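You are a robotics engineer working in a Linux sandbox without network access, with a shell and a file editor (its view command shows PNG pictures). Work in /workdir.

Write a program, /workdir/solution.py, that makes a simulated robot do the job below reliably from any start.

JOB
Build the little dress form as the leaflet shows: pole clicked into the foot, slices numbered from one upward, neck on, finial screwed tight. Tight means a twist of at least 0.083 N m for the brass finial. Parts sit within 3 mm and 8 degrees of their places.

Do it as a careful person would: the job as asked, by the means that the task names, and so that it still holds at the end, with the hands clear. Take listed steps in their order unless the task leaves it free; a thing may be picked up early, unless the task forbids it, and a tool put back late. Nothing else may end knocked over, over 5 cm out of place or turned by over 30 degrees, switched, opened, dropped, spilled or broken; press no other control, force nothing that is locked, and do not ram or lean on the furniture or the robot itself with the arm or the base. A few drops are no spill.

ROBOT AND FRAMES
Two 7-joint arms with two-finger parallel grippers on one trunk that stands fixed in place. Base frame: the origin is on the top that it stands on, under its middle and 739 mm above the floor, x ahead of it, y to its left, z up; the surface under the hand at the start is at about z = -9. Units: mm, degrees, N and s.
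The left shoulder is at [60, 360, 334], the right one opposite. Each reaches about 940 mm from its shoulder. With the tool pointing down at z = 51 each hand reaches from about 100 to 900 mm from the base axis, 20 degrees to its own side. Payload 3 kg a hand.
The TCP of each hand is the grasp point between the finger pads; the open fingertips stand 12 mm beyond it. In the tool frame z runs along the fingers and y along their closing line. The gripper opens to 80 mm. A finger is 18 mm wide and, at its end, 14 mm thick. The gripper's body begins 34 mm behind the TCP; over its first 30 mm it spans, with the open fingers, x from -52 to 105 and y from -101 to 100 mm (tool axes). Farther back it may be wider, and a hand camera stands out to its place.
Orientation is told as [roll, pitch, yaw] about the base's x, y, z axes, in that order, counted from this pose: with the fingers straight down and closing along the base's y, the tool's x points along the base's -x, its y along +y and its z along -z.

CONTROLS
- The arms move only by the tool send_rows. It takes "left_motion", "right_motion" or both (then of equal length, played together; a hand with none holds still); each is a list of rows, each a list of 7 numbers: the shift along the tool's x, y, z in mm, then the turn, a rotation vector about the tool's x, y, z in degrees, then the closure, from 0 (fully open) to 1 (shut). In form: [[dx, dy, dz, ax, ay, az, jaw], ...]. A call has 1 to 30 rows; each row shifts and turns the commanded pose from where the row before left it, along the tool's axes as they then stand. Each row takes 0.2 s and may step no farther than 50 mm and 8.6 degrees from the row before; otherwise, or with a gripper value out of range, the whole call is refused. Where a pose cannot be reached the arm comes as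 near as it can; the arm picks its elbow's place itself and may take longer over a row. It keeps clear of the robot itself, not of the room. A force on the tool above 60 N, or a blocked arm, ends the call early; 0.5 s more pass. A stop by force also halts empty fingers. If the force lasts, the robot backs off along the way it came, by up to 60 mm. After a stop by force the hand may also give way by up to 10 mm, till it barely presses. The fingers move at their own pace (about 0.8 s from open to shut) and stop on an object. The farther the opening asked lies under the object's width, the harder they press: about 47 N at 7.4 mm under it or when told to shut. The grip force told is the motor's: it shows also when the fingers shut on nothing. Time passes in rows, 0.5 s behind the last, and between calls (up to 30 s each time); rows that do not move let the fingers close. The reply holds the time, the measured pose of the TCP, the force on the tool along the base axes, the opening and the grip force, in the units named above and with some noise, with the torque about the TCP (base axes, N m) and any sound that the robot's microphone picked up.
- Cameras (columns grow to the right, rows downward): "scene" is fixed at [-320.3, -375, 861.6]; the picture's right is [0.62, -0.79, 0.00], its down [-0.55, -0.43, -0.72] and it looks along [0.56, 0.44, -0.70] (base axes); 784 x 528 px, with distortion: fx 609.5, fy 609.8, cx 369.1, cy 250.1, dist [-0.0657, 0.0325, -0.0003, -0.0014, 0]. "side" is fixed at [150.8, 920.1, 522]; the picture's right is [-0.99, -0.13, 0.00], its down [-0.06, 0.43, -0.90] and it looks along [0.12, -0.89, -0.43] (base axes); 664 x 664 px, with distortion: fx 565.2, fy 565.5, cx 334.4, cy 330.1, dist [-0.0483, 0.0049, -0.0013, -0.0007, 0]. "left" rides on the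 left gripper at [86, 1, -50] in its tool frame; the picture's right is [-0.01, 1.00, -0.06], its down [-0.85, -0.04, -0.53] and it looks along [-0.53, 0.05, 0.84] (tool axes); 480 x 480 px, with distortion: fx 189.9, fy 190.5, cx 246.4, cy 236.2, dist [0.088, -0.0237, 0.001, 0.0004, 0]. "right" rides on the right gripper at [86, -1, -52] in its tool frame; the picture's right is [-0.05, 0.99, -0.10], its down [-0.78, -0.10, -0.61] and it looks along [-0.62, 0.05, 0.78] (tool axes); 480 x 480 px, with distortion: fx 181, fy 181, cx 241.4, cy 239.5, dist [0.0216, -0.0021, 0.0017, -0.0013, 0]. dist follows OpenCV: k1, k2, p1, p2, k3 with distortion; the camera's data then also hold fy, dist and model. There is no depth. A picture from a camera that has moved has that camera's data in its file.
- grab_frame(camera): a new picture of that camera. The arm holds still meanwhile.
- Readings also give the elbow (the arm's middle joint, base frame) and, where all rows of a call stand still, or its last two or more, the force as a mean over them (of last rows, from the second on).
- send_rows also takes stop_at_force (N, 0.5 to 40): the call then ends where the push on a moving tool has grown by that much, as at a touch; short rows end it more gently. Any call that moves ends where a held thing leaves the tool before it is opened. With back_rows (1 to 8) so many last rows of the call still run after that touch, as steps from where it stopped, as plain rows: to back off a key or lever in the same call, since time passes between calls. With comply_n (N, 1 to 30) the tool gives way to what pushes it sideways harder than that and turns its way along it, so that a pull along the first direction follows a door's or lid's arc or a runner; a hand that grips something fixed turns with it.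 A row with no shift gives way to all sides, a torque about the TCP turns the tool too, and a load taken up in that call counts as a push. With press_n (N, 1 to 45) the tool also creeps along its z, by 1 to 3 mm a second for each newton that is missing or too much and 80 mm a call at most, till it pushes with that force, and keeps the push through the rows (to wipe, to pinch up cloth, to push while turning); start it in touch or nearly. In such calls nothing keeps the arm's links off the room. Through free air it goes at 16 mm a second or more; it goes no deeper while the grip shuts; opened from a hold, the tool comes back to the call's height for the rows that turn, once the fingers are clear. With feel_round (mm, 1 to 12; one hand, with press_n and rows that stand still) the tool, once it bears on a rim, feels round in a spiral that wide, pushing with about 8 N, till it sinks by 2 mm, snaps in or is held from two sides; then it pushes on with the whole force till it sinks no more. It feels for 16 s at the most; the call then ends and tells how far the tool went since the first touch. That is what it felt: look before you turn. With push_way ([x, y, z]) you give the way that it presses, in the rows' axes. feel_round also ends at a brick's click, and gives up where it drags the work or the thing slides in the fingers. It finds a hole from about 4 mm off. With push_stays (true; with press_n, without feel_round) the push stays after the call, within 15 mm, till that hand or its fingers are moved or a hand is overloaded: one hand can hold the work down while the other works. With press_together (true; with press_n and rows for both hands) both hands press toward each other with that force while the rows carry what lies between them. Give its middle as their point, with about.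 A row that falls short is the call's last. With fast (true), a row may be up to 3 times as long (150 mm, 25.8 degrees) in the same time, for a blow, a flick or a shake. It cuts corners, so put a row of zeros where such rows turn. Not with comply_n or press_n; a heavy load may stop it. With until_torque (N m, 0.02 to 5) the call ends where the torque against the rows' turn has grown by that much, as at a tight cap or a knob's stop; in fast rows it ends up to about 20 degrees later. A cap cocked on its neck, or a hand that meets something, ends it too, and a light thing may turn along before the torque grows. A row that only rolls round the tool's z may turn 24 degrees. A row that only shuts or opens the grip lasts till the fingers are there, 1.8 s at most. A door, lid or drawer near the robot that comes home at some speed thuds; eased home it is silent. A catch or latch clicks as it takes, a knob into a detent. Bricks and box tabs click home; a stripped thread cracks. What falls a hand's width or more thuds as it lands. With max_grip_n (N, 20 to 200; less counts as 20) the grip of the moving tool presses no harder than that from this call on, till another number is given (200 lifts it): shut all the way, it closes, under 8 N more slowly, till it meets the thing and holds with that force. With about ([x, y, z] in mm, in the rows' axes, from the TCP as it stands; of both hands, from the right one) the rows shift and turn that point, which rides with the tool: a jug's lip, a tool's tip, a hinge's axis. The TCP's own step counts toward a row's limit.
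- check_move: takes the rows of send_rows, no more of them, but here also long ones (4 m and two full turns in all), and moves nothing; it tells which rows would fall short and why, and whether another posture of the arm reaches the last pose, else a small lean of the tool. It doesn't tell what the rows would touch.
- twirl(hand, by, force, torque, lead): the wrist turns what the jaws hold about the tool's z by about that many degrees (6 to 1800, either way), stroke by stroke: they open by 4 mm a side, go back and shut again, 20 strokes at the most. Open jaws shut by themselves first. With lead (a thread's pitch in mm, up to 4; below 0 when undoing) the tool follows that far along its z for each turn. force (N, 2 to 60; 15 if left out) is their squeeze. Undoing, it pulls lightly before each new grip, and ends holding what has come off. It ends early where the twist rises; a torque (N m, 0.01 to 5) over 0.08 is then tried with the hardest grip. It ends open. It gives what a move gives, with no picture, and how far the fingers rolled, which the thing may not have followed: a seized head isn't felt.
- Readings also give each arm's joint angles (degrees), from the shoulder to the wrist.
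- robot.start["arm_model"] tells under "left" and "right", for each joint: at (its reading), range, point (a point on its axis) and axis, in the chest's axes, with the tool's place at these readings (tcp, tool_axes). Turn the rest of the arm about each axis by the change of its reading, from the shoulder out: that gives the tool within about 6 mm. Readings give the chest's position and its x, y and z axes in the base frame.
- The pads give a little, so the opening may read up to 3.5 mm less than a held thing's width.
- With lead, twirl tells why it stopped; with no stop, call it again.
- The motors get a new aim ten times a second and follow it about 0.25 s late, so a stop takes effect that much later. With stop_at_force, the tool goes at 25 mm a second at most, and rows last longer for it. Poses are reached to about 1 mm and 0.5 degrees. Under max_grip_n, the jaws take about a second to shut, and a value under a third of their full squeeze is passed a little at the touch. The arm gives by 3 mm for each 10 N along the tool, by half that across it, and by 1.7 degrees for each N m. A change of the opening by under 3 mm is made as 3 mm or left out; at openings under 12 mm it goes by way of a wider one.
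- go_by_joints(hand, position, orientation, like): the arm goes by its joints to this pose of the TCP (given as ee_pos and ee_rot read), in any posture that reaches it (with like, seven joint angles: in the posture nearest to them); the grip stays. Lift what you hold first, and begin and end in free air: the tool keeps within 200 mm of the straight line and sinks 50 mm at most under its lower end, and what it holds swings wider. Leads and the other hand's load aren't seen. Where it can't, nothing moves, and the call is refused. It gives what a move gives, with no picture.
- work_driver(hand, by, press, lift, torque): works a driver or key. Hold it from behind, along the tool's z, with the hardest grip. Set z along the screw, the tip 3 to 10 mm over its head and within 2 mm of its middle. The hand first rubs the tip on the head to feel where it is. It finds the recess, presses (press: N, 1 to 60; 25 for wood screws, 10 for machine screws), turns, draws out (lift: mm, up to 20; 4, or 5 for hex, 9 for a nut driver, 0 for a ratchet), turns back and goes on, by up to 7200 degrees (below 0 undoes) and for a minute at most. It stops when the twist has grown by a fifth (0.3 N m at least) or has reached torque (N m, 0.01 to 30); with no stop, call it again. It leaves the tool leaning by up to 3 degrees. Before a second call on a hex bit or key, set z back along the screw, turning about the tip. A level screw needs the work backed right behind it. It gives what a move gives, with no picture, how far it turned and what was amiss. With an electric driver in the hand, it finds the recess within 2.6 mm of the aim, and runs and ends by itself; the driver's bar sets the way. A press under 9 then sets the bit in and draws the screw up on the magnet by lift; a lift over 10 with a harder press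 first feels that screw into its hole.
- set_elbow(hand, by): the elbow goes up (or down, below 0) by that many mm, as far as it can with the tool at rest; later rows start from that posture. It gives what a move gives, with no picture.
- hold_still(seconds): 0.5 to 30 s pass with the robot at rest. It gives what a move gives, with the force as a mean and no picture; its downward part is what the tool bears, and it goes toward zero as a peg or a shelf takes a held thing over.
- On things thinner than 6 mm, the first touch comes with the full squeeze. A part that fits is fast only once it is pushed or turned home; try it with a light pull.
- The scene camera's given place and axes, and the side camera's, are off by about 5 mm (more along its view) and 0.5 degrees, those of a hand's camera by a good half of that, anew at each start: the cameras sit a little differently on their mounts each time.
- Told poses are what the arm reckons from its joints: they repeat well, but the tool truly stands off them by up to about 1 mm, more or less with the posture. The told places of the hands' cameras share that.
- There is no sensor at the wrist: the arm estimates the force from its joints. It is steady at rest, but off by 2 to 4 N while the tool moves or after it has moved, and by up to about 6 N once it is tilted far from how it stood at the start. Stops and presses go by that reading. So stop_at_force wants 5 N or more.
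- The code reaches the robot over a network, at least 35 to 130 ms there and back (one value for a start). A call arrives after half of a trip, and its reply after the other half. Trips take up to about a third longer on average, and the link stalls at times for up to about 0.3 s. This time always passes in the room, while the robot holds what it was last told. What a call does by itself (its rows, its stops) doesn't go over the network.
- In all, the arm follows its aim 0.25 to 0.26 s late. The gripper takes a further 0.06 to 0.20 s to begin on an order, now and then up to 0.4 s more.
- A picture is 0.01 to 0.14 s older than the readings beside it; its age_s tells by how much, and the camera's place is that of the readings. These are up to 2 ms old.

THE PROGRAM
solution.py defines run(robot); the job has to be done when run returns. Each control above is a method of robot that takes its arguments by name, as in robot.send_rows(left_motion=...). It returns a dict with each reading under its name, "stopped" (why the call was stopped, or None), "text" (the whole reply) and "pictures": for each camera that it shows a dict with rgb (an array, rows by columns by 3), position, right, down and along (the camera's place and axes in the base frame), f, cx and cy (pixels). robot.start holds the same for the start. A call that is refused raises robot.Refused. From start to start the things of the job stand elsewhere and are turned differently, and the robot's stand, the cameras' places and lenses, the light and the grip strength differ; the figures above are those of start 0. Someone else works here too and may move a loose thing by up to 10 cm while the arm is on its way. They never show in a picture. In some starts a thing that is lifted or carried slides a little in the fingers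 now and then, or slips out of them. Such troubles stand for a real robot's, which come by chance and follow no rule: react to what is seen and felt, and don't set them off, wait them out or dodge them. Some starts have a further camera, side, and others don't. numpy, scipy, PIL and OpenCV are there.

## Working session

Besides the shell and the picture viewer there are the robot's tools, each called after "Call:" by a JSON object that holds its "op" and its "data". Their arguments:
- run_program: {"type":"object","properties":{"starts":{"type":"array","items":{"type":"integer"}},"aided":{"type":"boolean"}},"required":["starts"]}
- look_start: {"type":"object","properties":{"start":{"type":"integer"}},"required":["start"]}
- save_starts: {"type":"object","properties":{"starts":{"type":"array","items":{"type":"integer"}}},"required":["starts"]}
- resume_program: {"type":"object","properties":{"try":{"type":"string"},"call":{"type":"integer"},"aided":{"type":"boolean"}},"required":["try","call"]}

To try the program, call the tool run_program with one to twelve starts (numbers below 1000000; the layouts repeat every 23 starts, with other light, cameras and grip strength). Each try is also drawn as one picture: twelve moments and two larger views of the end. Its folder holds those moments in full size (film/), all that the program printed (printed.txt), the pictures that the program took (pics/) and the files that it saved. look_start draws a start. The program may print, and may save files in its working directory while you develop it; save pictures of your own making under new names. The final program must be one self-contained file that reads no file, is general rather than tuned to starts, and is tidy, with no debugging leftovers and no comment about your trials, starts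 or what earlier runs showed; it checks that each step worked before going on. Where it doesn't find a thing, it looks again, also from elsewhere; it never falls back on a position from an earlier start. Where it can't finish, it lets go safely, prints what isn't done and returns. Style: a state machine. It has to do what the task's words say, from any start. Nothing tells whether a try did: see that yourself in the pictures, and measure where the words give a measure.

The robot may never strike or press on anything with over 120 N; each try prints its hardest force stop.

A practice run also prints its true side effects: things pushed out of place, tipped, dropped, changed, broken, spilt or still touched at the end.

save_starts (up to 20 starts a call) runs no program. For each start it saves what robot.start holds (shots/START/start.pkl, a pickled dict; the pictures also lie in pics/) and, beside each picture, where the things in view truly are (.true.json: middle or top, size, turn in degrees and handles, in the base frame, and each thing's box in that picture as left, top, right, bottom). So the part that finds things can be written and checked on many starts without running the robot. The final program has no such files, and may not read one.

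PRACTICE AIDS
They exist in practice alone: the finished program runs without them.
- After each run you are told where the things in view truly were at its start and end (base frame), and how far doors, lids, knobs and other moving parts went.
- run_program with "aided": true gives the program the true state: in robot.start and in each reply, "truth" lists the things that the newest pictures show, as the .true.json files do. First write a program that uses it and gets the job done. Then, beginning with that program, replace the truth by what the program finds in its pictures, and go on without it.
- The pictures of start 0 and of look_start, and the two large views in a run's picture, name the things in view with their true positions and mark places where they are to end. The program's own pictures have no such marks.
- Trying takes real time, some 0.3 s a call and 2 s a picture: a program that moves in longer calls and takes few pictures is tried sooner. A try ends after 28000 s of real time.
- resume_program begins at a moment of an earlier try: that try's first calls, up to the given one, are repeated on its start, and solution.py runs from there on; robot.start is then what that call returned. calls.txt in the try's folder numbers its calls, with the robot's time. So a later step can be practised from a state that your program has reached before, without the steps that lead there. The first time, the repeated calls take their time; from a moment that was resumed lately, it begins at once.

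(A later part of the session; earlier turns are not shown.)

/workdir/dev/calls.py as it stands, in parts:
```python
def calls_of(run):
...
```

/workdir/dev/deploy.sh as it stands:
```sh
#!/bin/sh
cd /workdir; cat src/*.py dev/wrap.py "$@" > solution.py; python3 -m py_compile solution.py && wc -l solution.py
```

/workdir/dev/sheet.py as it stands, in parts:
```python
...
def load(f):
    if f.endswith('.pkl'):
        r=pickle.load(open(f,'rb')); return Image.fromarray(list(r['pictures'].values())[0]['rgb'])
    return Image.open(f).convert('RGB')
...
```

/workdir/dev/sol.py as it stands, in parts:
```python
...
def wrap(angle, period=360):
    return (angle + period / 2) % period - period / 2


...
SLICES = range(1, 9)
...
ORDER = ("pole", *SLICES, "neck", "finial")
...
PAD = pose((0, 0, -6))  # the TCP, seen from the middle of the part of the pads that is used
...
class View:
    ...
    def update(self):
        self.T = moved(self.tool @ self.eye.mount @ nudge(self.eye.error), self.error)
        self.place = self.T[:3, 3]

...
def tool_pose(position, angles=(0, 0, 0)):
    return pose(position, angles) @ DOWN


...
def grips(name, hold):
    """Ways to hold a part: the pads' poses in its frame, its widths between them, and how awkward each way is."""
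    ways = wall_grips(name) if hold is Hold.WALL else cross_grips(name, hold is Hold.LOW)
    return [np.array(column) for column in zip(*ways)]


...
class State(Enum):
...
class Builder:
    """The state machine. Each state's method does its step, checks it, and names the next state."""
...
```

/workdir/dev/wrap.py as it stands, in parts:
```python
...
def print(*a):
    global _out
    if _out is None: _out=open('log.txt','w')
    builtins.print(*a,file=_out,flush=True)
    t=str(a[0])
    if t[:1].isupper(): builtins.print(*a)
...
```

View /workdir/pics/a.png

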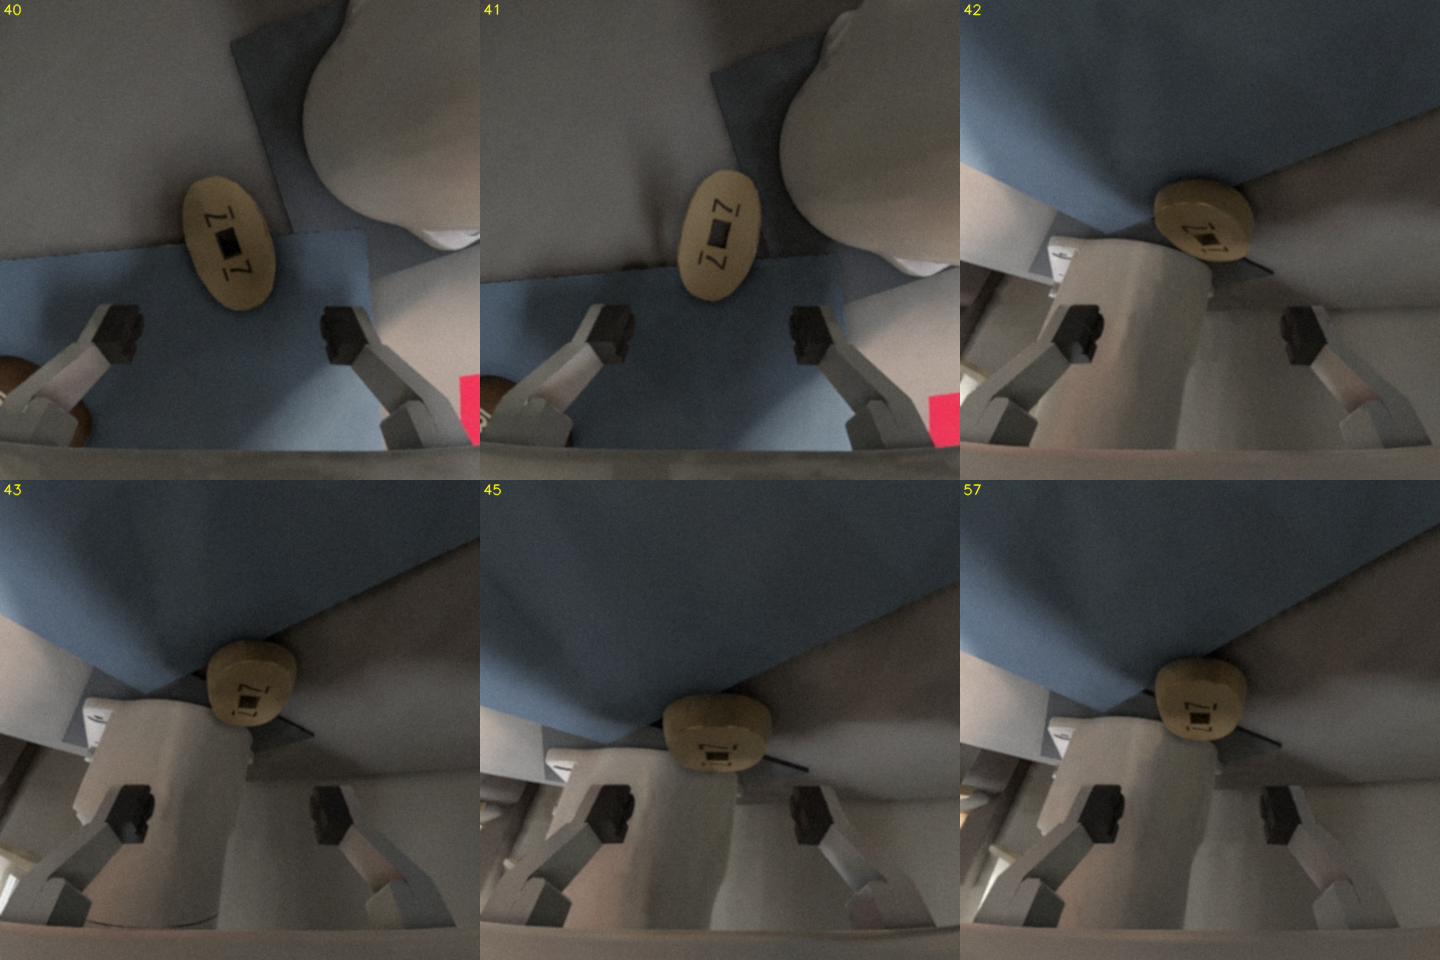

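```bash
cd /workdir && cat dev/mkresume.py; cat dev/fetches.py | head -50; cat dev/aid.py
```

```text
# ./py RUN CALL STATE < dev/mkresume.py  -> dev/res.py
import base64
run,call,state=sys.argv[1],int(sys.argv[2]),sys.argv[3]
C=calls_of(run); st=dict(C[0][2]); st['pictures']={k:{a:b for a,b in p.items() if a!='rgb'} for k,p in st['pictures'].items()}; st.pop('truth',None)
name,snap=C[call+1][3]; rd={}
for c in C[1:call+1]:
    if not isinstance(c[2],str) and c[0]!='grab_frame': rd={k:v for k,v in c[2].items() if k not in('pictures','truth')}
print('snapshot of',name,'count',snap['count'],'first call of it:',min(i for i in range(1,len(C)) if C[i][3][1] is snap))
open('/workdir/dev/res.py','w').write(f'''
import base64
_ST,_SNAP,_RD=pickle.loads(base64.b64decode({base64.b64encode(pickle.dumps((st,snap,rd)))!r}))
def restore(robot):
    spy=Spy(robot); spy.start=_ST; spy.n={call}; spy.put(('start',{{}},{{**_ST,'pictures':{{k:{{**p,'rgb':cv2.imencode('.png',np.zeros((2,2,3),'u1'))[1]}} for k,p in _ST['pictures'].items()}}}}))
    b=Builder(spy); s=_SNAP; b.link.readings.update(_RD); b.count=s['count']; b.surveys=s['surveys']; b.way=s['way']
    b.room.furnish(s['board'],s['scale'])
    b.room.things={{k:Body(k,form_shape(b.count) if k=='form' else SHAPES[k],T,sc) for k,(T,sc) in s['things'].items() if not isinstance(k,tuple)}}
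    for a,e,c,(aim,o) in zip(b.arms,s['eyes'],s['casts'],s['aims']): a.eye.error,a.eye.cast,a.aim,a.opening=e,c,aim,o
    b.arm=b.arms[s['arm']=='right']
    if s['held']: b.arm.held=Body(s['held'][0],SHAPES[s['held'][0]],s['held'][1],s['scale'])
    return b
def run(robot):
    try: restore(robot).run(State.{state})
    except Exception: print(traceback.format_exc())
''')
for run in sys.argv[1:]:
    C=calls_of(run); print(run)
    for i in range(1,len(C)):
        name,kw,r,st=C[i]
        if st[0]!='fetch' or name!='send_rows' or isinstance(r,str): continue
        s=[k for k in kw if k.endswith('_motion')][0][:-7]; m=np.array(kw[s+'_motion'])
        if m[-1][6]==1 and not m[:,:6].any():
            part=ORDER[st[1]['count']]; p=C[i-1][2]; nx=[c[2] for c in C[i+1:i+3] if c[0]=='send_rows' and c[3][0]=='fetch']
            T,sc=st[1]['things'][part]; H=DOWN@inv(tool_pose(p[s+'_ee_pos'],p[s+'_ee_rot']))@T
            bad=len(nx)<2 or nx[-1]['stopped'] or r['stopped']
            if bad or part in(7,3,8): print(' ',i,part,'H',H[:3,3].round(0),Rotation.from_matrix(H[:3,:3]).as_euler('xyz',degrees=True).round(0),'w',r[s+'_width'],[x[s+'_width'] for x in nx],'grip',r[s+'_finger_force'],'F',np.round(r[s+'_wrist_force']),'dz %.1f'%(r[s+'_ee_pos'][2]-p[s+'_ee_pos'][2]),(r['stopped'] or '')[28:90])
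# dev only: a room from the truth
def key_(n):
    for i,k in enumerate(['one','two','three','four','five','six','seven','eight']):
        if n==f'number {k} slice': return i+1
    return n.split()[-1]
def true_room(room,T):
    sc=T['board']['size'][0]/656 if 'board' in T else T['pole']['size'][2]/167.2
    for k,t in T.items():
        if k not in SHAPES or k in ('board','leaflet'): continue
        z=t['foot_top_z'][0] if t['tilt']<1 else t['centre'][2]-SHAPES[k].height*sc/2
        room.things[k]=Body(k,SHAPES[k],pose([*t['centre'][:2],z],(0,0,t['yaw'])),sc)
    p=room.things['pole'].T
    room.things['holder']=Body('holder',SHAPES['holder'],moved(p,(0,0,-4)),sc)
    if 'board' in T: board=pose([*T['board']['centre'][:2],T['foot']['foot_top_z'][0]],(0,0,T['board']['yaw']+90))
    else:
        board=pose([*p[:2,3],T['foot']['foot_top_z'][0]],(0,0,wrap(yaw_of(p)+90,180)))@pose((-89*sc,103*sc,0))
    room.furnish(board,sc)
    t=T['leaflet']; L=pose([*t['centre'][:2],room.table],(0,0,t['yaw']+90))
    room.things['leaflet']=Body('leaflet',Shape([Solid(corners([-97,97],[-210,210],[0]),corners([80,97],[-210,210],[266]))]),L)
    if 't-shirt' in T: room.things['shirt']=Body('shirt',Shape([Solid(disc(115,0,16),disc(60,90,16))]),pose([*T['t-shirt']['centre'][:2],room.table]))
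def make_arms(robot):
    link=Link(robot); L,R=Arm('left',link),Arm('right',link)
    room=Room([L.chain.shoulder,R.chain.shoulder]); L.room=R.room=room; L.other,R.other=R,L
    return link,room,L,R
```

```bash
cd /workdir && cat src/40_kinematics.py; cat src/35_finding.py
```

```text
# ---------------------------------------------------------------- arm model

DOWN = np.diag([-1.0, 1.0, -1.0, 1.0])


def tool_pose(position, angles=(0, 0, 0)):
    return pose(position, angles) @ DOWN


def balls(*groups):
    """Rows of x, y, z and radius from pairs of points and their radius."""
    return np.vstack([np.c_[np.atleast_2d(points), np.full(len(np.atleast_2d(points)), radius)]
                      for points, radius in groups])


def finger_balls(opening):
    half = opening / 2
    one = balls((corners([-7, 0, 7], [half + 2, half + 12], [10, 3, -4]), 2),
                (corners([-5, 5], [half + 10], [-12]), 7), (corners([0], [half + 15], [-25]), 12))
    return np.vstack([one, one * [1, -1, 1, 1]])


def palm_balls(camera):
    return balls((corners([-10, 10], np.linspace(-79, 79, 9), [-56, -82]), 22),
                 (corners([-9, 9], [-91, -70, 70, 91], [-44]), 10),
                 (corners([-36], [0], [-51, -75]), 17), (corners([0], [0], [-115, -140]), 47),
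                 (corners([0], [-55, 55], [-125]), 35),
                 (row_of([36, 0, -76], camera, 4), 10), (camera + [5, 0, -6], 19))


HAND_ROUGH = balls((corners([0], [-60, 0, 60], [-70, -120]), 52), (corners([0], [-35, 35], [-15]), 32), ([80, 0, -60], 32))
ROBOT_GAP = 10.0


class Chain:
    """The joints and links of one arm. Joint angles are in degrees, one posture to a row."""

    def __init__(self, model, chest):
        self.rest = np.array(model["at"], float)
        self.low, self.high = np.array(model["range"], float).T
        self.points = apply(chest, np.array(model["point"], float))
        axes = np.array(model["axis"], float) @ chest[:3, :3].T
        self.axes = axes / norm(axes, axis=1)[:, None]
        tool = pose(model["tcp"])
        tool[:3, :3] = Rotation.from_matrix(np.transpose(model["tool_axes"])).as_matrix()
        self.tool = chest @ tool
        self.shoulder = self.points[0]
        self.sense = np.sign(self.axes[0, 2])
        self.skin = self.link_balls()

    def link_balls(self):
        """Balls that cover each link at the rest posture, from the shoulder to the wrist."""
        shoulder, _, upper, elbow, wrist, _, _ = self.points
        up, across, along, hinge, ahead, inward, _ = self.axes * self.sense
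        neck = self.tool[:3, 3] - 207 * self.tool[:3, 2]
        return [
            balls((row_of(shoulder - 190 * up, shoulder - 90 * up, 3), 60),
                  (row_of(shoulder - 72 * across, shoulder + 72 * across, 5), 57)),
            balls((row_of(shoulder + 70 * along, upper - 110 * along, 4), 60)),
            balls((upper - 65 * along, 58), (row_of(elbow - 55 * hinge, elbow + 55 * hinge, 3), 57)),
            balls((row_of(wrist - 330 * ahead, wrist - 280 * ahead, 2), 58)),
            balls((row_of(wrist - 230 * ahead, wrist - 185 * ahead + 15 * inward, 2), 56),
                  (row_of(wrist - 140 * ahead + 50 * inward, wrist - 45 * ahead + 85 * inward, 4), 42),
                  (row_of(wrist + 35 * inward, wrist + 75 * inward, 2), 56)),
            balls((row_of(wrist, neck, 3), 53), (neck - 35 * self.tool[:3, 2], 50))]

    def links(self, q):
        """How each link has moved from the rest posture."""
        T, out = np.eye(4), []
        for point, axis, turn in zip(self.points, self.axes, np.radians(q - self.rest).T):
            step = np.tile(np.eye(4), (len(q), 1, 1))
            step[:, :3, :3] = Rotation.from_rotvec(turn[:, None] * axis).as_matrix()
            step[:, :3, 3] = point - step[:, :3, :3] @ point
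            T = T @ step
            out.append(T)
        return np.stack(out, 1)

    def forward(self, q):
        return self.links(q)[:, 6] @ self.tool

    def cover(self, q, hand):
        """The balls of the links and the hand for each posture: their middles, radii and link numbers."""
        links = self.links(q)
        links[:, 6] = links[:, 6] @ self.tool
        groups = [*self.skin, hand]
        middles = [apply_each(links[:, k], group[:, :3]) for k, group in enumerate(groups)]
        numbers = np.concatenate([np.full(len(group), k) for k, group in enumerate(groups)])
        return np.concatenate(middles, 1), np.vstack(groups)[:, 3], numbers

    def follow(self, q, goals, free=slice(None), rounds=6):
        """The postures that the free joints reach from given ones with the least motion, as they do in rows.

        Also tells how many degrees each keeps from the joints' limits; that is below zero where the tool misses its goal.
        """
        q, goals = np.array(q, float), np.asarray(goals)
        for _ in range(rounds):
            links = self.links(q)
            tool = links[:, 6] @ self.tool
            turn = Rotation.from_matrix(goals[:, :3, :3] @ tool[:, :3, :3].transpose(0, 2, 1)).as_rotvec()
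            miss = np.c_[goals[:, :3, 3] - tool[:, :3, 3], 300 * turn]
            axes = np.einsum("nkij,kj->nki", links[:, :, :3, :3], self.axes)
            points = np.einsum("nkij,kj->nki", links[:, :, :3, :3], self.points) + links[:, :, :3, 3]
            J = np.concatenate([np.cross(axes, tool[:, None, :3, 3] - points), 300 * axes], 2)[:, free]
            step = np.degrees(np.linalg.solve(J @ J.transpose(0, 2, 1) + 30 * np.eye(J.shape[1]), J @ miss[..., None]))[..., 0]
            q[:, free] += step / np.maximum(1, np.abs(step).max(1) / 25)[:, None]
        spare = np.minimum(q - self.low, self.high - q).min(1)
        return q, np.where(norm(miss, axis=1) < 0.5, spare, -90)

    def solve(self, goals, swivel=0.0):
        """Elbow-up postures for tool poses, and how many degrees each keeps from the joints' limits."""
        goals = np.asarray(goals)
        out = goals[:, :2, 3] - self.shoulder[:2]
        bearing = np.degrees(np.arctan2(out[:, 1], out[:, 0]))
        yaw = np.degrees(np.arctan2(-goals[:, 0, 1], goals[:, 1, 1]))
        q = np.tile([0.0, 10, 0, 130, 0, 45, 0], (len(goals), 1))
        q[:, 0], q[:, 2], q[:, 6] = self.sense * bearing - swivel, swivel, self.sense * wrap(bearing - yaw)
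        free = [0, 1, 3, 4, 5, 6]
        q, _ = self.follow(q, goals, free, 11)
        middle = (self.low[6] + self.high[6]) / 2
        q[:, 6] = middle + wrap(q[:, 6] - middle)
        return self.follow(q, goals, free, 1)


# ---------------------------------------------------------------- finding the things

@cache
def pattern(name):
    """The look of the marks on a shape's top, at one pixel to the millimetre."""
    fine, (a, b) = 8, (25, 12) if name in SLICES else (12, 9)
    marks = SHAPES[name].marks
    canvas = np.zeros(((2 * b + 1) * fine, (2 * a + 1) * fine), np.float32)
    for group, level in ((marks[:1], marks[0][1] or -0.15), (marks[1:], marks[-1][1] * 0.9)):
        cv2.fillPoly(canvas, [((loop[:, :2] + [a + 0.5, b + 0.5]) * fine).astype(np.int32) for loop, _ in group], level)
    return cv2.GaussianBlur(cv2.resize(canvas, (2 * a + 1, 2 * b + 1), interpolation=cv2.INTER_AREA), (0, 0), 0.9)


def read_marks(view, names, T, scale, reach, turns):
    """For each name, how like its marks the picture is around the pose T, and the pose where it is most so."""
    b, a = np.array(pattern(names[0]).shape) // 2 + reach
    x, y = np.meshgrid(np.arange(-a, a + 1.0), np.arange(-b, b + 1.0))
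    top = np.stack([x, y, np.full(x.shape, SHAPES[names[0]].height)], -1) * scale
    best = dict.fromkeys(names, (0.0, T))
    for turn in turns:
        turned = T @ pose(angles=(0, 0, turn))
        points = apply(turned, top)
        patch, shown = sample(view.light, view.project(points)[0]), view.shows(points)
        covered = cv2.matchTemplate(shown.astype(np.float32), np.ones_like(pattern(names[0])), cv2.TM_CCORR)
        for name in names:
            likeness = cv2.matchTemplate(patch, pattern(name), cv2.TM_CCOEFF_NORMED)
            _, score, _, spot = cv2.minMaxLoc(likeness * (covered > 0.9 * pattern(name).size))
            if score > best[name][0]:
                best[name] = score, turned @ pose([*(np.array(spot) - reach) * scale, 0])
    return best


def turn_to_marks(body, views, reach):
    """Turns a round body so that its hole lies as the views show it, and tells how like a hole that is."""
    turns = span(87, 6)
    scores = [np.mean([read_marks(view, [body.name], body.T, body.scale, reach, [turn])[body.name][0] for view in views] or 0)
              for turn in turns]
    body.T = body.T @ pose(angles=(0, 0, turns[np.argmax(scores)]))
    return max(scores)


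def best_views(views, point, count):
    """The views that show a point in most detail."""
    around = point + disc(22, 0, 6)
    return sorted([view for view in views if view.shows(around).all()], key=lambda view: -view.detail(point))[:count]


class Map:
    """What views agree on, as seen from above at one height."""

    STEP = 2.5

    def __init__(self, views, height):
        x, y = np.meshgrid(np.arange(30, 660, self.STEP), np.arange(-680, 760, self.STEP))
        self.points = np.stack([x, y, np.full(x.shape, height)], -1)
        self.warm, self.blue, self.dark, total = np.zeros((4, *x.shape))
        for view in views:
            weight = view.detail(self.points) * view.shows(self.points)
            pixels = view.project(self.points)[0]
            tint = sample(view.tint, pixels) - view.eye.cast
            self.warm += weight * (tint > 0.17)
            self.blue += weight * (tint < -0.17)
            self.dark += weight * (np.abs(tint) < 0.25) * (sample(view.light, pixels) < 0.8 * np.median(view.light))
            total += weight
        for layer in (self.warm, self.blue, self.dark):
            layer /= np.maximum(total, 0.15)

    def brush(self, radius):
        return cv2.getStructuringElement(cv2.MORPH_ELLIPSE, (2 * int(radius / self.STEP) + 1,) * 2)

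    def bulk(self, layer, radius):
        """Where a layer has room for a disc of that radius."""
        return cv2.morphologyEx((layer > 0.5).astype(np.uint8), cv2.MORPH_OPEN, self.brush(radius))

    def patches(self, mask):
        """The points of each connected patch of a mask, the largest first."""
        count, labels = cv2.connectedComponents(mask)
        return sorted((self.points[labels == k] for k in range(1, count)), key=len, reverse=True)

    def small_fry(self, layer):
        """A layer without the patches that are far larger than any part."""
        labels = cv2.connectedComponents(self.bulk(layer, 5))[1]
        return layer * ((labels == 0) | (np.bincount(labels.ravel())[labels] * self.STEP ** 2 < 22000))

    def peaks(self, layer, inner, outer, least):
        """The middles of the patches that fill a disc of the inner radius and end before the outer one."""
        away = norm(np.stack(np.meshgrid(*[span(outer + 10, self.STEP)] * 2)), axis=0)
        core, ring = away < inner, (away > outer) & (away < outer + 10)
        score = cv2.filter2D(layer, -1, core / core.sum() - ring / ring.sum())
        score = cv2.GaussianBlur(score, (0, 0), inner / self.STEP / 3)
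        tops = (score > least) & (score == cv2.dilate(score, self.brush(1.5 * inner)))
        return self.points[tops][np.argsort(-score[tops])]

    def without(self, layer, bodies, rim):
        """A layer with the ground that bodies stand on left out."""
        keep = np.ones(layer.shape, np.uint8)
        for body in bodies:
            cells = (body.world(body.shape.points)[:, :2] - self.points[0, 0, :2]) / self.STEP
            cv2.fillConvexPoly(keep, cv2.convexHull(cells.round().astype(np.int32)), 0)
        return layer * cv2.erode(keep, self.brush(rim))


LEVEL = spread(3, 3, 0.05, 4)
LOOSE = spread(3, 4, 10, 5)
WIDE = (8, 6, 5, 4, 4, 3, 2.5, 2, 1.5)


def board_guesses(views, room):
    """The work board where it was last seen, and where the largest blue patch is."""
    if room.board is not None:
        yield Body("board", SHAPES["board"], room.board, room.scale)
    layout = Map(views, 0.0)
    for patch in layout.patches(layout.bulk(layout.without(layout.blue, room.stand, 10), 14))[:1]:
        middle, sides, turn = cv2.minAreaRect(patch[:, :2].astype(np.float32))
        yield Body("board", SHAPES["board"], pose([*middle, -2], (0, 0, wrap(turn + 90 * (sides[0] > sides[1]), 180))),
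                   max(sides) / 2 / BOARD[1])


def find_board(views, room):
    """The work board, with the cameras set right by its edges."""
    for eye in {view.eye for view in views}:
        eye.cast = np.median(np.concatenate([view.tint[view.clear > 0] for view in views if view.eye is eye]))
    for board in board_guesses(views, room):
        sweep(board, views, [], span(16, 4), span(16, 4), span(8, 4), [0], [0], span(2, 0.7))
        share = fit([board], views, [spread(5, 5, 0.05, 2)], reaches=WIDE, calibrate=True)[0]
        if share > 0.5 and 0.85 < board.scale < 1.2:
            return board
        for view in views:
            view.eye.error[:] = view.error[:] = 0
            view.update()
    return None


def shown(shape, body, views):
    """What share of the edges of a shape, which is a detail of a body, the views show."""
    return fit([Body("detail", shape, body.T, body.scale)], views, [spread(0.5, 0.5, 0.05, 0.05)], reaches=(2, 1.5))[0]


def settle(body, views, room):
    """Fits a part that may lie askew, lays it flat if it all but is, and tells how well it fits."""
    others = room.others(body.name)
    share = fit([body], views, [LOOSE], others)[0]
    floor = room.floor(body.T[None, :3, 3], rim=0)[0]
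    if tilt_of(body.T) * body.shape.outline[:, 0].max() < 120 and abs(body.T[2, 3] - floor) < 2.5:
        body.T = pose([*body.T[:2, 3], floor], (0, 0, yaw_of(body.T)))
        share = fit([body], views, [spread(2, 0.5, 0.05, 3)], others, reaches=(3, 2, 1.5))[0]
    return share


def find_form(views, room, count):
    """The foot, with so many parts on it."""
    layout = Map(views, room.board[2, 3] + 12)
    spots = room.near_board(layout.peaks(layout.dark + layout.warm * (count > 1), 42, 58, 0.2), 60)[:3 + count // 2]
    found = []
    for spot in [body.T[:3, 3] for body in room.things.values() if body.name == "form"] + list(spots):
        form = Body("form", form_shape(count), pose([*spot[:2], room.board[2, 3]]), room.scale)
        seen = best_views(views, spot, 6)
        foot = Body("foot", SHAPES["foot"], form.T, room.scale)
        sweep(foot, seen, [], span(24, 2), span(24, 2), [0], [0], [0], [0])
        fit([foot], seen, [spread(3, 0.5, 0.05, 0.01)], reaches=(4, 4))
        if count:
            turned = [form.at(foot.T @ pose(angles=(0, 0, turn))) for turn in range(0, 180, 10)]
            form = max(turned, key=lambda body: sweep(body, seen[:4], [], *[[0]] * 6))
        else:
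            turn_to_marks(foot, best_views(views, foot.world(SOCKET * UP), 4), 3)
            form.T = foot.T
        found.append((fit([form], seen, [spread(2, 0.5, 0.05, 4)], reaches=(3, 2, 1.5))[0], form))
        if found[-1][0] > 0.6:
            break
    return likeliest(found, 0.35)


def leaflet_guesses(views, room):
    """The leaflet's face where it was last seen, and at several distances beyond the board."""
< truncated lines 298-325 >
... room.table))))
    return {("clutter", k): mound for k, mound in enumerate(mounds)}


def likeliest(found, least):
    share, body = max(found, key=lambda pair: pair[0], default=(0, None))
    return body if share > least else None


def resting(name, spot, room, angles=(0, 0, 0)):
    """A part so turned, with its middle over a spot and its lowest point on the floor."""
    body = Body(name, SHAPES[name], pose(angles=angles), room.scale)
    return body.at(moved(body.T, [*(spot - body.middle)[:2], room.floor(spot[None], rim=10)[0] - body.outline[:, 2].min()]))


def find_slices(views, room, spots):
    """The slices that lie face up at these spots, told apart by their numbers."""
    scores, tried = np.zeros((len(spots), len(SLICES))), {}
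    for j, spot in enumerate(spots):
        seen = best_views(views, spot, 5)
        reads = [read_marks(view, SLICES, resting(1, spot, room).T, room.scale, 12, span(86, 8)) for view in seen[:3]]
        likeness = np.array([np.mean([read[number][0] for read in reads] or 0) for number in SLICES])
        for k in np.flatnonzero(likeness > max(0.45, likeness.max() - 0.12)):
            body = tried[j, k] = Body(SLICES[k], SHAPES[SLICES[k]], likeliest([read[SLICES[k]] for read in reads], 0), room.scale)
            share = settle(body, seen, room)
            if DEBUG and share > 0.5: print("   slice", body.name, np.array([likeness[k], share, shown(INK[body.name], body, seen[:3])]))
            if share > 0.45 and shown(INK[body.name], body, seen[:3]) > 0.35:
                scores[j, k] = 1 + likeness[k] + share
    found = {}
    for j, k in zip(*linear_sum_assignment(scores, maximize=True)):
        if scores[j, k] and all(flat_gap(tried[j, k].T, other.T) > 25 for other in found.values()):
            found[SLICES[k]] = tried[j, k]
    return found


def tumbled(name, spot, room):
    """A slice, the neck or the finial in all the ways that it may have come to rest at a spot."""
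    leans = {"neck": [(0, 0), (180, 0), (95, 0), (0, 95)], "finial": [(0, 0), (0, 90), (0, 116)]}.get(
        name, [(0, 0), (22, 0), (0, 18), (180, 0), (202, 0), (180, 18)])
    return [resting(name, spot, room, (*lean, yaw)) for lean in leans for yaw in range(0, 360 if sum(lean) % 180 else 180, 15)]


def best_guess(guesses, views, room):
    """Fits the most promising of many guesses at how a part lies at one spot, and gives the best with how well it fits."""
    seen = best_views(views, guesses[0].middle, 6)
    others = [body for body in room.others(guesses[0].name) if body.gap(guesses[0].middle[None])[0] < 90]
    guesses = sorted(guesses, key=lambda body: -sweep(body, seen[:4], others, span(12, 2), span(12, 2), *[[0]] * 4,
                                                      frame=pose(body.middle), marked=body.name not in SLICES))
    found = []
    for upright in (True, False):
        for body in [body for body in guesses if body.upright == upright][:4]:
            found.append((fit([body], seen, [LOOSE], others, (4, 3, 3, 2, 2, 1.5))[0], body.at(body.T)))
            turn = min(5, 300 / body.height)
            sweep(body, seen[:4], others, span(2, 2), span(2, 2), span(6, 3), span(2 * turn, turn), span(2 * turn, turn),
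                  span(turn, turn), frame=pose(body.middle))
            found.append((fit([body], seen, [LOOSE], others, (3, 3, 2, 2, 1.5))[0], body))
    share, body = max(found, key=lambda pair: pair[0])
    if DEBUG: print("   guess", body.name, body.middle, [round(max([float(s) for s, b in found if b.upright == u] or [0]), 2) for u in (1, 0)])
    if body.upright:
        settle(body, seen, room)
    return share, body


def find_tumbled(views, room, names, spots):
    """Those of the named parts that lie at these spots, any way up."""
    shares, found = dict.fromkeys(names, 0), {}
    for spot in spots:
        tried = [best_guess(tumbled(name, spot, room), views, room) for name in names if shares[name] < 0.75]
        for share, body in sorted(tried, key=lambda pair: pair[0] + 0.13 * pair[1].upright)[-1:]:
            if share > max(shares[body.name], 0.55 if body.upright else 0.68):
                shares[body.name], found[body.name] = share, body
    return found


def bars(views, room):
    """The spots and headings at which two long edges run side by side, as far apart as the pole is wide."""
    layout = Map([], room.board[2, 3] + 9)
    grain, total = np.zeros(layout.points.shape[:2], complex), 0.15
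    for view in views:
        weight = view.detail(layout.points) * view.shows(layout.points)
        top = sample(view.smooth, view.project(layout.points)[0])
        slopes = (cv2.Sobel(top, -1, 1, 0) + 1j * cv2.Sobel(top, -1, 0, 1)) ** 2
        grain += weight * slopes.sum(-1) / (np.abs(slopes).sum(-1) + 1500)
        total += weight
    grain = layout.without(grain / total, [*room.things.values(), *room.stand], 3)
    headings, scores = np.arange(0, 180, 3), []
    x, y = np.meshgrid(*[span(80, layout.STEP)] * 2)
    for way in np.exp(-1j * np.radians(headings)):
        along = (x + 1j * y) * way
        lines = [np.exp(-(along.imag - side * room.scale) ** 2 / 4) * (np.abs(along.real) < 76) for side in (8.4, -8.4)]
        scores.append(np.minimum(*[cv2.filter2D(-(grain * way ** 2).real, -1, line / line.sum()) for line in lines]))
    best = np.max(scores, 0) * room.over_board(layout.points, 190)
    tops = np.argwhere((best > 0.15) & (best == cv2.dilate(best, layout.brush(25))))
    return [(layout.points[j, k], headings[np.argmax([score[j, k] for score in scores])])
            for j, k in sorted(tops, key=lambda top: -best[tuple(top)])]


def pole_guesses(views, room):
    """The pole upright or leaning in its holder, standing free, and fallen over, each with how well it fits."""
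    home, others = Body("pole", SHAPES["pole"], moved(room.things["holder"].T, 4 * UP), room.scale), room.others("pole")
    pole = home.at(home.T)
    yield fit([pole], views, [spread(2, 1, 1, 4)], others)[0], pole
    pole = home.at(home.T)
    sweep(pole, views, others, [0], [0], range(0, 20, 4), span(12, 0.8), span(12, 0.8), [0])
    yield fit([pole], views, [LOOSE], others, (3, 3, 2, 2, 1.5))[0], pole
    tiles = home.world(np.array(sorted(corners(span(200, 50), span(200, 50), [0]), key=norm)))
    for spot, yaw in product(room.near_board(tiles, 25), (0, 60, 120)):
        pole = resting("pole", spot, room, (0, 0, yaw))
        seen = best_views(views, pole.middle, 5)
        sweep(pole, seen, [], span(27, 3), span(27, 3), *[[0]] * 4, frame=home.T)
        if fit([pole], seen, [spread(3, 1, 0.3, 30)], reaches=(4, 3, 2, 1.5))[0] > 0.42:
            yield best_guess([resting("pole", pole.middle, room, (0, 0, turn)) for turn in range(0, 180, 15)], views, room)
    for spot, heading in bars(views, room)[:5]:
        lying = [resting("pole", spot, room, (90 + lean, 0, heading + 90)) for lean in span(12, 3)]
        yield best_guess([body.at(body.T @ pose(shift * UP)) for body in lying for shift in span(48, 24)], views, room)


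def find_pole(views, room):
    """The pole, wherever it is. Many edges on the bench look somewhat like a lying one, so that has to fit better."""
    found = []
    for share, pole in pole_guesses(views, room):
        found.append((share - 0.1 * (not pole.upright), pole))
        if found[-1][0] > 0.62:
            break
    if DEBUG: print("   pole", [round(float(share), 2) for share, _ in found])
    pole = likeliest(found, 0.48)
    return pole and stud_end(pole, views)


def stud_end(pole, views):
    """The pole as it is or end for end, whichever puts its stud where the views show one."""
    ends = [pole] + [pole.at(pole.T @ pose(157.7 * UP, (180, 0, 0)))] * (not pole.upright)
    if DEBUG: print("   studs", np.array([shown(SHAPES["stud"], body, views) for body in ends]))
    return max(ends, key=lambda body: shown(SHAPES["stud"], body, views))


def take_stock(views, room, count):
    """Fills the room with what the views show, so many parts being on the form."""
    board = find_board(views, room)
    if board is None:
        raise Trouble("the work board is not in sight")
    room.furnish(board.T, board.scale)
    holder = Body("holder", SHAPES["holder"], board.T @ pose(HOLDER_ON_BOARD * board.scale, (0, 0, 90)), board.scale)
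    fixed = {"holder": holder, "leaflet": find_leaflet(views, room), "form": find_form(views, room, count)}
    for name, body in fixed.items():
        if body is None:
            raise Trouble(f"the {name} is not in sight")
    room.things = fixed | find_clutter(views, room)
    layout = Map(views, room.board[2, 3] + 10)
    warm = layout.without(layout.warm, fixed.values(), 4)
    slices = find_slices(views, room, room.near_board(layout.peaks(warm, 22, 45, 0.45), 190)[:16])
    room.things |= {name: slices[name] for name in ORDER[count:] if name in slices}
    calibrate(views, room, board)
    for group, size in ((SLICES, (22, 45, 0.45)), (("neck", "finial"), (11, 20, 0.3))):
        spots = layout.peaks(layout.without(layout.small_fry(warm), room.things.values(), 5), *size)
        missing = [name for name in ORDER[count:] if name in group and name not in room.things]
        room.things |= find_tumbled(views, room, missing, room.near_board(spots, 190)[:6])
    if not count and (pole := find_pole(views, room)):
        room.things["pole"] = pole
    calibrate(views, room, board)


def calibrate(views, room, board):
    """Fits the board, the things on it and the cameras to one another."""
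    bodies = [board] + [body for body in room.things.values() if body.name not in ("leaflet", "clutter")]
    fit(bodies, views, [LOOSE if tilt_of(body.T) > 0.5 else LEVEL for body in bodies], reaches=(3, 3, 2, 2, 1.5), calibrate=True)
    room.furnish(board.T, board.scale)


def recognise(body, view, others, slack):
    """Fits a part to one close view, and tells whether it is there and is the part that it was taken for."""
    share = fit([body], [view], [slack], others, (6, 5, 4, 3, 2, 2, 1.5))[0]
    if DEBUG: print("   recognise", body.name, round(share, 2))
    if body.name == "pole":
        return share > 0.4 and stud_end(body, [view]) is body
    if body.name not in SLICES or not body.upright:
        return share > 0.4
    reads = {number: read[0] for number, read in read_marks(view, SLICES, body.T, body.scale, 2, [0]).items()}
    if DEBUG: print("   reads", np.round(list(reads.values()), 2), round(shown(INK[body.name], body, [view]), 2))
    return min(share, shown(INK[body.name], body, [view])) > 0.4 and reads[body.name] > max(reads.values()) - 0.02


def find_mounted(name, views, form):
    """How far over its place on the form the views show a part; infinite if it is not there."""
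    seat = form.T @ pose(SEATS[name] * form.scale * UP)
    body, under = Body(name, SHAPES[name], seat, form.scale), [form.at(moved(form.T, -UP))]
    sweep(body, views, under, [0], [0], range(0, 9, 2), [0], [0], span(3, 3))
    share = fit([body], views, [spread(0.6, 3, 1, 3)], under, (3.4, 3, 2, 2, 1.5))[0]
    if DEBUG: print("   mounted", name, round(share, 2), between(seat, body.T)[:3])
    return body.T[2, 3] - seat[2, 3] if share > 0.5 else np.inf


def find_perched(name, views, room):
    """A slice or the neck that has stayed on the pole's shoulder; None if it is not there."""
    form = room.things["form"]
    guesses = [Body(name, SHAPES[name], form.T @ pose(SHOULDER * form.scale * UP, (0, 0, yaw)), form.scale)
               for yaw in range(0, 180, 15)]
    return likeliest([best_guess(guesses, views, room)], 0.55)


def study_form(form, count, view, others):
    """Fits the form, with so many parts on it, to a close view, and tells whether it is there. The pole's top counts most."""
    if not count:
        foot = Body("foot", SHAPES["foot"], form.T, form.scale)
        if turn_to_marks(foot, [view], 3) > 0.7 and turn_between(form.T, foot.T) > 15:
            form.T = foot.T
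            sweep(form, [view], others, span(1.5, 0.5), span(1.5, 0.5), [0], [0], [0], span(8, 1))
    share = fit([form], [view], [spread(2, 0.1, 0.05, 3)], others)[0]
    if count:
        tip = Body("tip", SHAPES["tip"], form.T, form.scale)
        top = [Body(name, SHAPES[name], form.T @ pose((SEATS[name] * form.scale - 1) * UP), form.scale)
               for name in ORDER[1:count][-1:]]
        tip_share = fit([tip], [view], [spread(1.5, 0.3, 0.02, 3)], top + others, (4, 3, 2, 2, 1.5))[0]
        if DEBUG: print("   form %.2f tip %.2f" % (share, tip_share), between(form.T, tip.T)[:3])
        if tip_share > 0.45:
            form.T = tip.T
    return share > 0.35


def load_guesses(body, view):
    """Where a part in the fingers may be: as it was, or slid and swung by a little or by more. The neck may have rolled."""
    guess = body.at(body.T)
    if body.name == "neck":
        sweep(guess, [view], [], span(3, 1), span(2, 1), [0], [0], [0], span(39, 3))
    yield guess
    pads, swing = view.tool @ inv(PAD), min(4, 100 / body.height)
    if body.name == "pole":
        for slides in ([0], np.arange(-36, 9, 1.5)):
            yield max((body.at(body.T @ pose(slide * UP)) for slide in slides),
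                      key=lambda guess: sweep(guess, [view], [], span(1, 1), [0], [0], [0], span(8, swing), [0], frame=pads))
    else:
        for far in (1, 3):
            guess = body.at(body.T)
            sweep(guess, [view], [], span(4 * far, far), span(2, 1), span(4 * far, far), span(swing, swing),
                  span(2 * swing * far, swing * far), span(3 * far, 3 * far))
            yield guess
    swung = [body.at(pads @ pose(angles=(0, turn, 0)) @ inv(pads) @ body.T) for turn in span(84, 12)]
    yield from sorted(swung, key=lambda guess: -sweep(guess, [view], [], span(6, 2), [0], span(6, 2), [0], span(6, swing), [0],
                                                      frame=pads))[:3]
    for drop, pitch in product((0, -5), (0, 15, -15, 35, -35)) if body.name in SLICES else ():
        T = body.T @ pose(drop * UP, (0, pitch, 0))
        yield body.at(read_marks(view, [body.name], T, body.scale, 30, span(48, 4))[body.name][1])


def study_load(held, view):
    """The part in the fingers where a view shows it, with its pose in the tool's frame; None if it is not there."""
    found = []
    turn = 0.05 if held.name == "pole" else 1  # the pole lies flat on the pads
    for body in load_guesses(held.at(view.tool @ held.T), view):
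        fit([body], [view], [spread(2, 2, 3, 3 * turn)], reaches=(3.4,) * 4 if len(found) < 3 else (8, 6, 5, 3.4, 3.4))
        share = fit([body], [view], [spread(1, 1, 1, 2 * turn)], reaches=(3, 2, 2, 1.5, 1.5))[0]
        found.append((share - 0.02 * min(len(found), 2), body))
        if DEBUG: print("   load", len(found), round(found[-1][0], 2), between(DOWN, inv(view.tool) @ body.T)[:3])
        if max(share for share, _ in found) > 0.8 - 0.04 * min(len(found), 3):
            break
    body = likeliest(found, 0.4)
    return body and body.at(inv(view.tool) @ body.T)


DEBUG = False
```

```bash
cd /workdir && cat > dev/gripstat.py <<'E'
import glob,os
rows=[]
for f in sorted(glob.glob('/workdir/runs/0[56]*/log.pkl')):
    run=f.split('/')[-2]
    if int(run[:3])<int(sys.argv[1]): continue
    try: C=calls_of(run)
    except Exception as e: continue
    i=1
    while i<len(C):
        if C[i][3][0]!='fetch': i+=1; continue
        snap=C[i][3][1]; j=i
        while j<len(C) and C[j][3][1] is snap: j+=1
        part=ORDER[snap['count']]; seq=[(k,C[k]) for k in range(i,j) if not isinstance(C[k][2],str)]
        nxt=C[j][3][0] if j<len(C) else None
        i=j
        if part not in SLICES or part not in snap['things']: continue
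        eases=[(k,c) for k,c in seq if 'stop_at_force' in c[1]]
        if not eases: continue
        k,c=eases[-1]; s=[x for x in c[1] if x.endswith('_motion')][0][:-7]; p=c[2]
        T,sc=snap['things'][part]; pads=inv(T)@tool_pose(p[s+'_ee_pos'],p[s+'_ee_rot'])@inv(PAD)
        after=[cc for kk,cc in seq if kk>k]
        sq=[cc[1]['max_grip_n'] for cc in after if 'max_grip_n' in cc[1]]
        lifts=[cc for cc in after if cc[0]=='send_rows' and 'max_grip_n' not in cc[1]]
        res='ok' if nxt=='line_up' else 'met' if not sq else 'missed' if not lifts else 'load' if after[-1][0]=='grab_frame' else 'slip'
        skew=wrap(np.degrees(np.arctan2(-pads[0,1],pads[1,1])),180); slant=np.degrees(np.arccos(abs(pads[2,2])))
        rows.append((run,k,part,res,pads[:3,3].round(1),round(skew),round(slant),max(sq or [0]),round(np.degrees(np.arccos(T[2,2].clip(-1,1)))),p[s+'_width']))
pickle.dump(rows,open('/tmp/grips.pkl','wb'))
print(len(rows))
for r in rows:
    if r[3]!='ok': print(*r)
E
./py 56 < dev/gripstat.py
```

```text
565
059_start1061 227 8 load [-29.4   3.3  16. ] 90 29 200 0 42.1
059_start1062 127 5 slip [-1.3  0.3  7.8] 0 0 200 0 63.5
059_start1063 160 6 missed [0.9 0.2 7.5] 0 0 20 0 68.0
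059_start1063 233 8 load [26.3 -2.6 16.5] 90 30 200 0 39.9
059_start1064 195 8 load [-28.   -2.8  14.7] 90 29 200 0 39.1
059_start1064 233 8 slip [0.1 0.7 2.5] 0 0 200 5 59.7
059_start1066 111 4 slip [ 0.7 -0.1  9. ] 0 0 200 7 56.2
059_start1066 147 4 load [-11.5  -0.3   5.8] 0 37 200 171 55.8
059_start1066 243 8 load [-27.   -3.1  14.9] -90 29 200 0 39.4
059_start1068 268 8 load [28.4  3.1 15. ] -90 29 200 0 39.4
059_start1069 192 8 load [30.   2.6 16.3] 90 29 200 0 41.8
059_start1070 175 5 met [16.9  1.5 19.2] 0 1 0 0 64.0
059_start1071 122 3 slip [-12.5   0.2   7.8] 0 9 20 8 67.0
059_start1071 226 8 load [-30.2  -2.8  14.8] 90 29 200 0 42.4
061_start1072 509 8 load [28.3  1.9 14.8] -90 29 200 0 40.7
061_start1073 197 8 load [-27.3   2.7  15.2] 90 29 200 0 40.9
061_start1074 281 8 load [26.7 -3.8 15.5] 90 34 200 6 38.8
061_start1075 258 8 load [-26.7   2.4  15.7] 90 29 200 0 39.7
061_start1076 214 8 load [-29.    3.1  15.8] -90 29 200 0 41.1
061_start1077 194 8 load [29.9 -2.6 16.2] 90 29 200 0 41.2
061_start1078 145 5 missed [-0.1  0.5  7. ] 0 0 20 0 64.0
061_start1078 219 7 slip [-12.8   0.1   7.4] 0 0 20 0 66.8
061_start1078 250 8 load [28.6  3.5 15.4] -90 29 200 0 39.5
061_start1079 196 8 slip [21.2  0.6  3. ] 0 1 200 0 64.4
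061_start1080 190 8 load [29.1  3.5 15.6] 90 29 200 0 40.8
061_start1081 198 8 load [29.   3.1 14.9] -90 34 200 0 39.1
061_start1082 190 8 load [29.2  2.8 15.9] 90 29 200 0 41.9
061_start1082 244 8 load [-29.6  -1.9  15.9] 90 29 200 0 42.0
062_start1084 211 8 load [-29.5  -2.9  15.6] 90 29 200 0 41.8
062_start1086 206 8 load [26.7 -2.4 15.4] -90 29 200 0 40.2
062_start1087 190 8 load [-26.5  -3.6  14.9] -90 29 200 0 40.3
062_start1088 189 7 met [-0.3 -0.2 22.8] 0 9 0 0 72.0
062_start1089 216 8 load [-28.1   3.1  14.7] 90 30 200 1 39.0
062_start1091 214 8 load [27.5  3.1 15.4] -90 29 200 0 39.9
062_start1091 269 8 load [-26.9   3.4  15.6] -90 29 200 0 39.9
062_start1092 188 8 load [29.8  3.  16.4] 90 29 200 0 42.0
062_start1094 169 7 slip [ 0.3 -0.2  8.3] 0 0 20 0 73.0
062_start1094 181 7 slip [ 0.6 -1.2  8.2] 0 10 20 0 72.8
062_start1094 211 8 load [-30.5  -2.6  15.6] 90 29 200 0 42.0
062_start1095 222 8 load [28.6  2.7 15.4] -90 29 200 0 40.6
063_start1096 208 8 load [-28.2   4.9  15.1] 90 29 200 0 40.3
063_start1097 235 8 load [27.7  3.4 15.8] -90 29 200 6 38.9
063_start1098 250 8 load [-28.5  -3.4  15.4] 90 29 200 0 39.8
063_start1099 226 8 load [29.2 -3.2 15.9] 90 29 200 0 41.9
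063_start1100 214 8 load [29.9  3.  17.9] 90 29 200 0 41.2
063_start1101 217 8 load [28.  -3.5 15.6] 90 29 200 0 39.7
063_start1103 201 8 load [28.4  1.6 14.8] 90 30 200 0 40.5
063_start1104 201 8 load [27.9  3.2 16.3] -90 34 200 0 40.0
063_start1105 96 3 missed [ 0.1 -0.6  8. ] 0 18 20 6 69.2
063_start1105 231 8 load [28.7  3.1 15.2] 90 29 200 0 41.3
063_start1116 57 1 missed [-0.1 -0.5  8. ] 0 0 20 0 68.2
063_start1118 137 3 load [-26.7  -1.8  15.3] -90 26 200 23 37.7
063_start1118 254 8 load [28.5  2.1 15.6] 90 29 200 0 40.6
064_start1107 235 8 load [-28.5   1.6  16.3] -90 29 200 0 42.0
064_start1108 190 7 missed [0.2 0.3 8.4] 0 0 20 0 68.2
064_start1109 222 7 slip [ 0.2 -0.5  8.1] 0 0 20 0 67.9
064_start1109 255 8 load [27.5 -2.3 14.4] 90 30 200 0 40.1
064_start1109 293 8 slip [27.3  2.5 16.3] 90 29 200 0 40.1
064_start1109 306 8 slip [-1.2  0.5  7.6] 0 0 20 0 60.0
064_start1109 318 8 load [-26.8  -1.5  14.7] -90 26 200 0 39.6
064_start1109 339 8 slip [-20.    0.4   3.4] 0 0 200 0 60.0
064_start1109 352 8 load [-27.7   1.5  14.9] -90 29 200 0 40.3
064_start1110 204 8 load [-28.   -2.2  14.9] 90 29 200 0 40.0
064_start1112 198 8 load [-26.4  -3.3  15.1] 90 30 200 0 38.6
064_start1114 224 8 load [27.1  4.1 15.7] 90 29 200 0 39.4
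064_start1115 235 8 load [-29.6  -3.4  15.9] -90 29 200 0 41.5
064_start1117 225 8 load [-29.2  -2.5  15.8] 90 30 200 0 41.6
064_start1119 199 8 load [-28.6   3.   15.3] 90 29 200 0 40.9
067_start1122 248 8 load [-28.4  -3.9  15.5] -90 29 200 0 41.5
```

```bash
cd /workdir && ./py <<'E'
rows=pickle.load(open('/tmp/grips.pkl','rb'))
from collections import Counter
for group in ((3,),(7,),(1,2,4,5,6)):
    c=Counter()
    for r in rows:
        if r[2] in group and abs(r[5])<60:
            c[(int(abs(r[4][0])>6),abs(r[5])//8*10 if abs(r[5])>5 else 0,int(r[6]>22),r[3])]+=1
    print(group,sorted(c.items()))
E
```

```text
(3,) [((0, 0, 0, 'missed'), 1), ((0, 0, 0, 'ok'), 51), ((0, 10, 1, 'ok'), 3), ((0, 20, 0, 'ok'), 2), ((1, 0, 0, 'ok'), 6), ((1, 0, 0, 'slip'), 1), ((1, 0, 1, 'ok'), 2)]
(7,) [((0, 0, 0, 'met'), 1), ((0, 0, 0, 'missed'), 1), ((0, 0, 0, 'ok'), 48), ((0, 0, 0, 'slip'), 3), ((0, 0, 1, 'ok'), 4), ((1, 0, 0, 'ok'), 4), ((1, 0, 0, 'slip'), 1), ((1, 0, 1, 'ok'), 2), ((1, 20, 1, 'ok'), 3)]
(1, 2, 4, 5, 6) [((0, 0, 0, 'missed'), 3), ((0, 0, 0, 'ok'), 272), ((0, 0, 0, 'slip'), 2), ((0, 0, 1, 'ok'), 8), ((0, 10, 0, 'ok'), 1), ((0, 10, 1, 'ok'), 2), ((0, 20, 0, 'ok'), 6), ((0, 30, 0, 'ok'), 6), ((1, 0, 0, 'met'), 1), ((1, 0, 0, 'ok'), 7), ((1, 0, 1, 'load'), 1), ((1, 10, 0, 'ok'), 4), ((1, 20, 0, 'ok'), 2)]
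```

```bash
cd /workdir && ./py 067_start1122 221 SURVEY < dev/mkresume.py && python3 - <<'E'
t=open('/workdir/dev/res.py').read()
t=t.replace("b.link.readings.update(_RD);","b.link.readings.update({k:v for k,v in robot.start.items() if k!='pictures'});").replace("a.eye.error,a.eye.cast,a.aim,a.opening=e,c,aim,o","a.eye.error,a.eye.cast,a.aim,a.opening=e,c,a.T,a.width").replace("b.arm=b.arms[s['arm']=='right']","b.arm=b.arms[0]")
t+='''
_next=Builder.next_part
def next_part(self):
    _next(self); return State.DONE
Builder.next_part=next_part
Builder.PATIENCE=6
'''
open('/workdir/dev/res1122.py','w').write(t)
E
dev/deploy.sh dev/res1122.py
```

```text
snapshot of fetch count 7 first call of it: 222
2118 solution.py
```

Call:
{"op": "resume_program", "data": {"try": "066_start1122", "call": 222, "aided": true}}

```text
start 1122: the program ran to its end; ended at 488 s after 62 calls; force stops 0; side effects: none; picture: runs/068_start1122/film.png
truly, at the start (base frame, mm): iron foot middle [331.0, 14.0, 31.0], turned -114.0 degrees; number one slice middle [284.0, -158.0, 10.0], turned -104.0 degrees; number two slice middle [257.0, 183.0, 10.0], turned 86.0 degrees; number three slice middle [104.0, -51.0, 4.0], turned -142.0 degrees; number four slice middle [507.0, 298.0, 10.0], turned 65.0 degrees; number five slice middle [432.0, -34.0, 10.0], turned 3.0 degrees; number six slice middle [439.0, 70.0, 10.0], turned 109.0 degrees; number seven slice middle [203.0, -320.0, 10.0], turned -89.0 degrees; number eight slice middle [371.0, -257.0, 10.0], turned -55.0 degrees; wooden neck middle [390.0, 321.0, 11.0], turned 98.0 degrees; flat pole middle [397.0, -125.0, 94.0], turned 76.0 degrees; brass finial middle [306.0, 331.0, 17.0], turned 9.0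 degrees; leaflet middle [595.0, -76.0, 129.0], turned -105.0 degrees; blue work board middle [332.0, 3.0, 11.0], turned -104.0 degrees; orange t-shirt middle [426.0, 516.0, 27.0], its own corners (two of the hem, then the upper outer ends) [[430.0, 480.0, 3.0], [440.0, 505.0, -3.0], [522.0, 552.0, -3.0], [320.0, 513.0, -3.0]], the middle of its top edge [418.0, 563.0, -2.0], 21% lying open
truly, at the end (base frame, mm): iron foot middle [331.0, 14.0, 31.0], turned -114.0 degrees; number one slice middle [332.0, 14.0, 67.0], turned -111.0 degrees; number two slice middle [331.0, 14.0, 83.0], turned 66.0 degrees; number three slice middle [331.0, 14.0, 99.0], turned -114.0 degrees; number four slice middle [332.0, 14.0, 114.0], turned 68.0 degrees; number five slice middle [331.0, 14.0, 130.0], turned 63.0 degrees; number six slice middle [332.0, 14.0, 146.0], turned 62.0 degrees; number seven slice middle [332.0, 14.0, 162.0], turned -114.0 degrees; number eight slice middle [371.0, -257.0, 10.0], turned -55.0 degrees; wooden neck middle [391.0, 321.0, 11.0], turned 98.0 degrees; flat pole middle [331.0, 14.0, 126.0], turned 66.0 degrees; brass finial middle [306.0, 331.0, 17.0], turned 9.0 degrees; blue work board middle [332.0, 3.0, 11.0], turned -104.0 degrees; leaflet middle [595.0, -76.0, 129.0], turned -105.0 degrees
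Not done: slice 8, the neck, the finial
```

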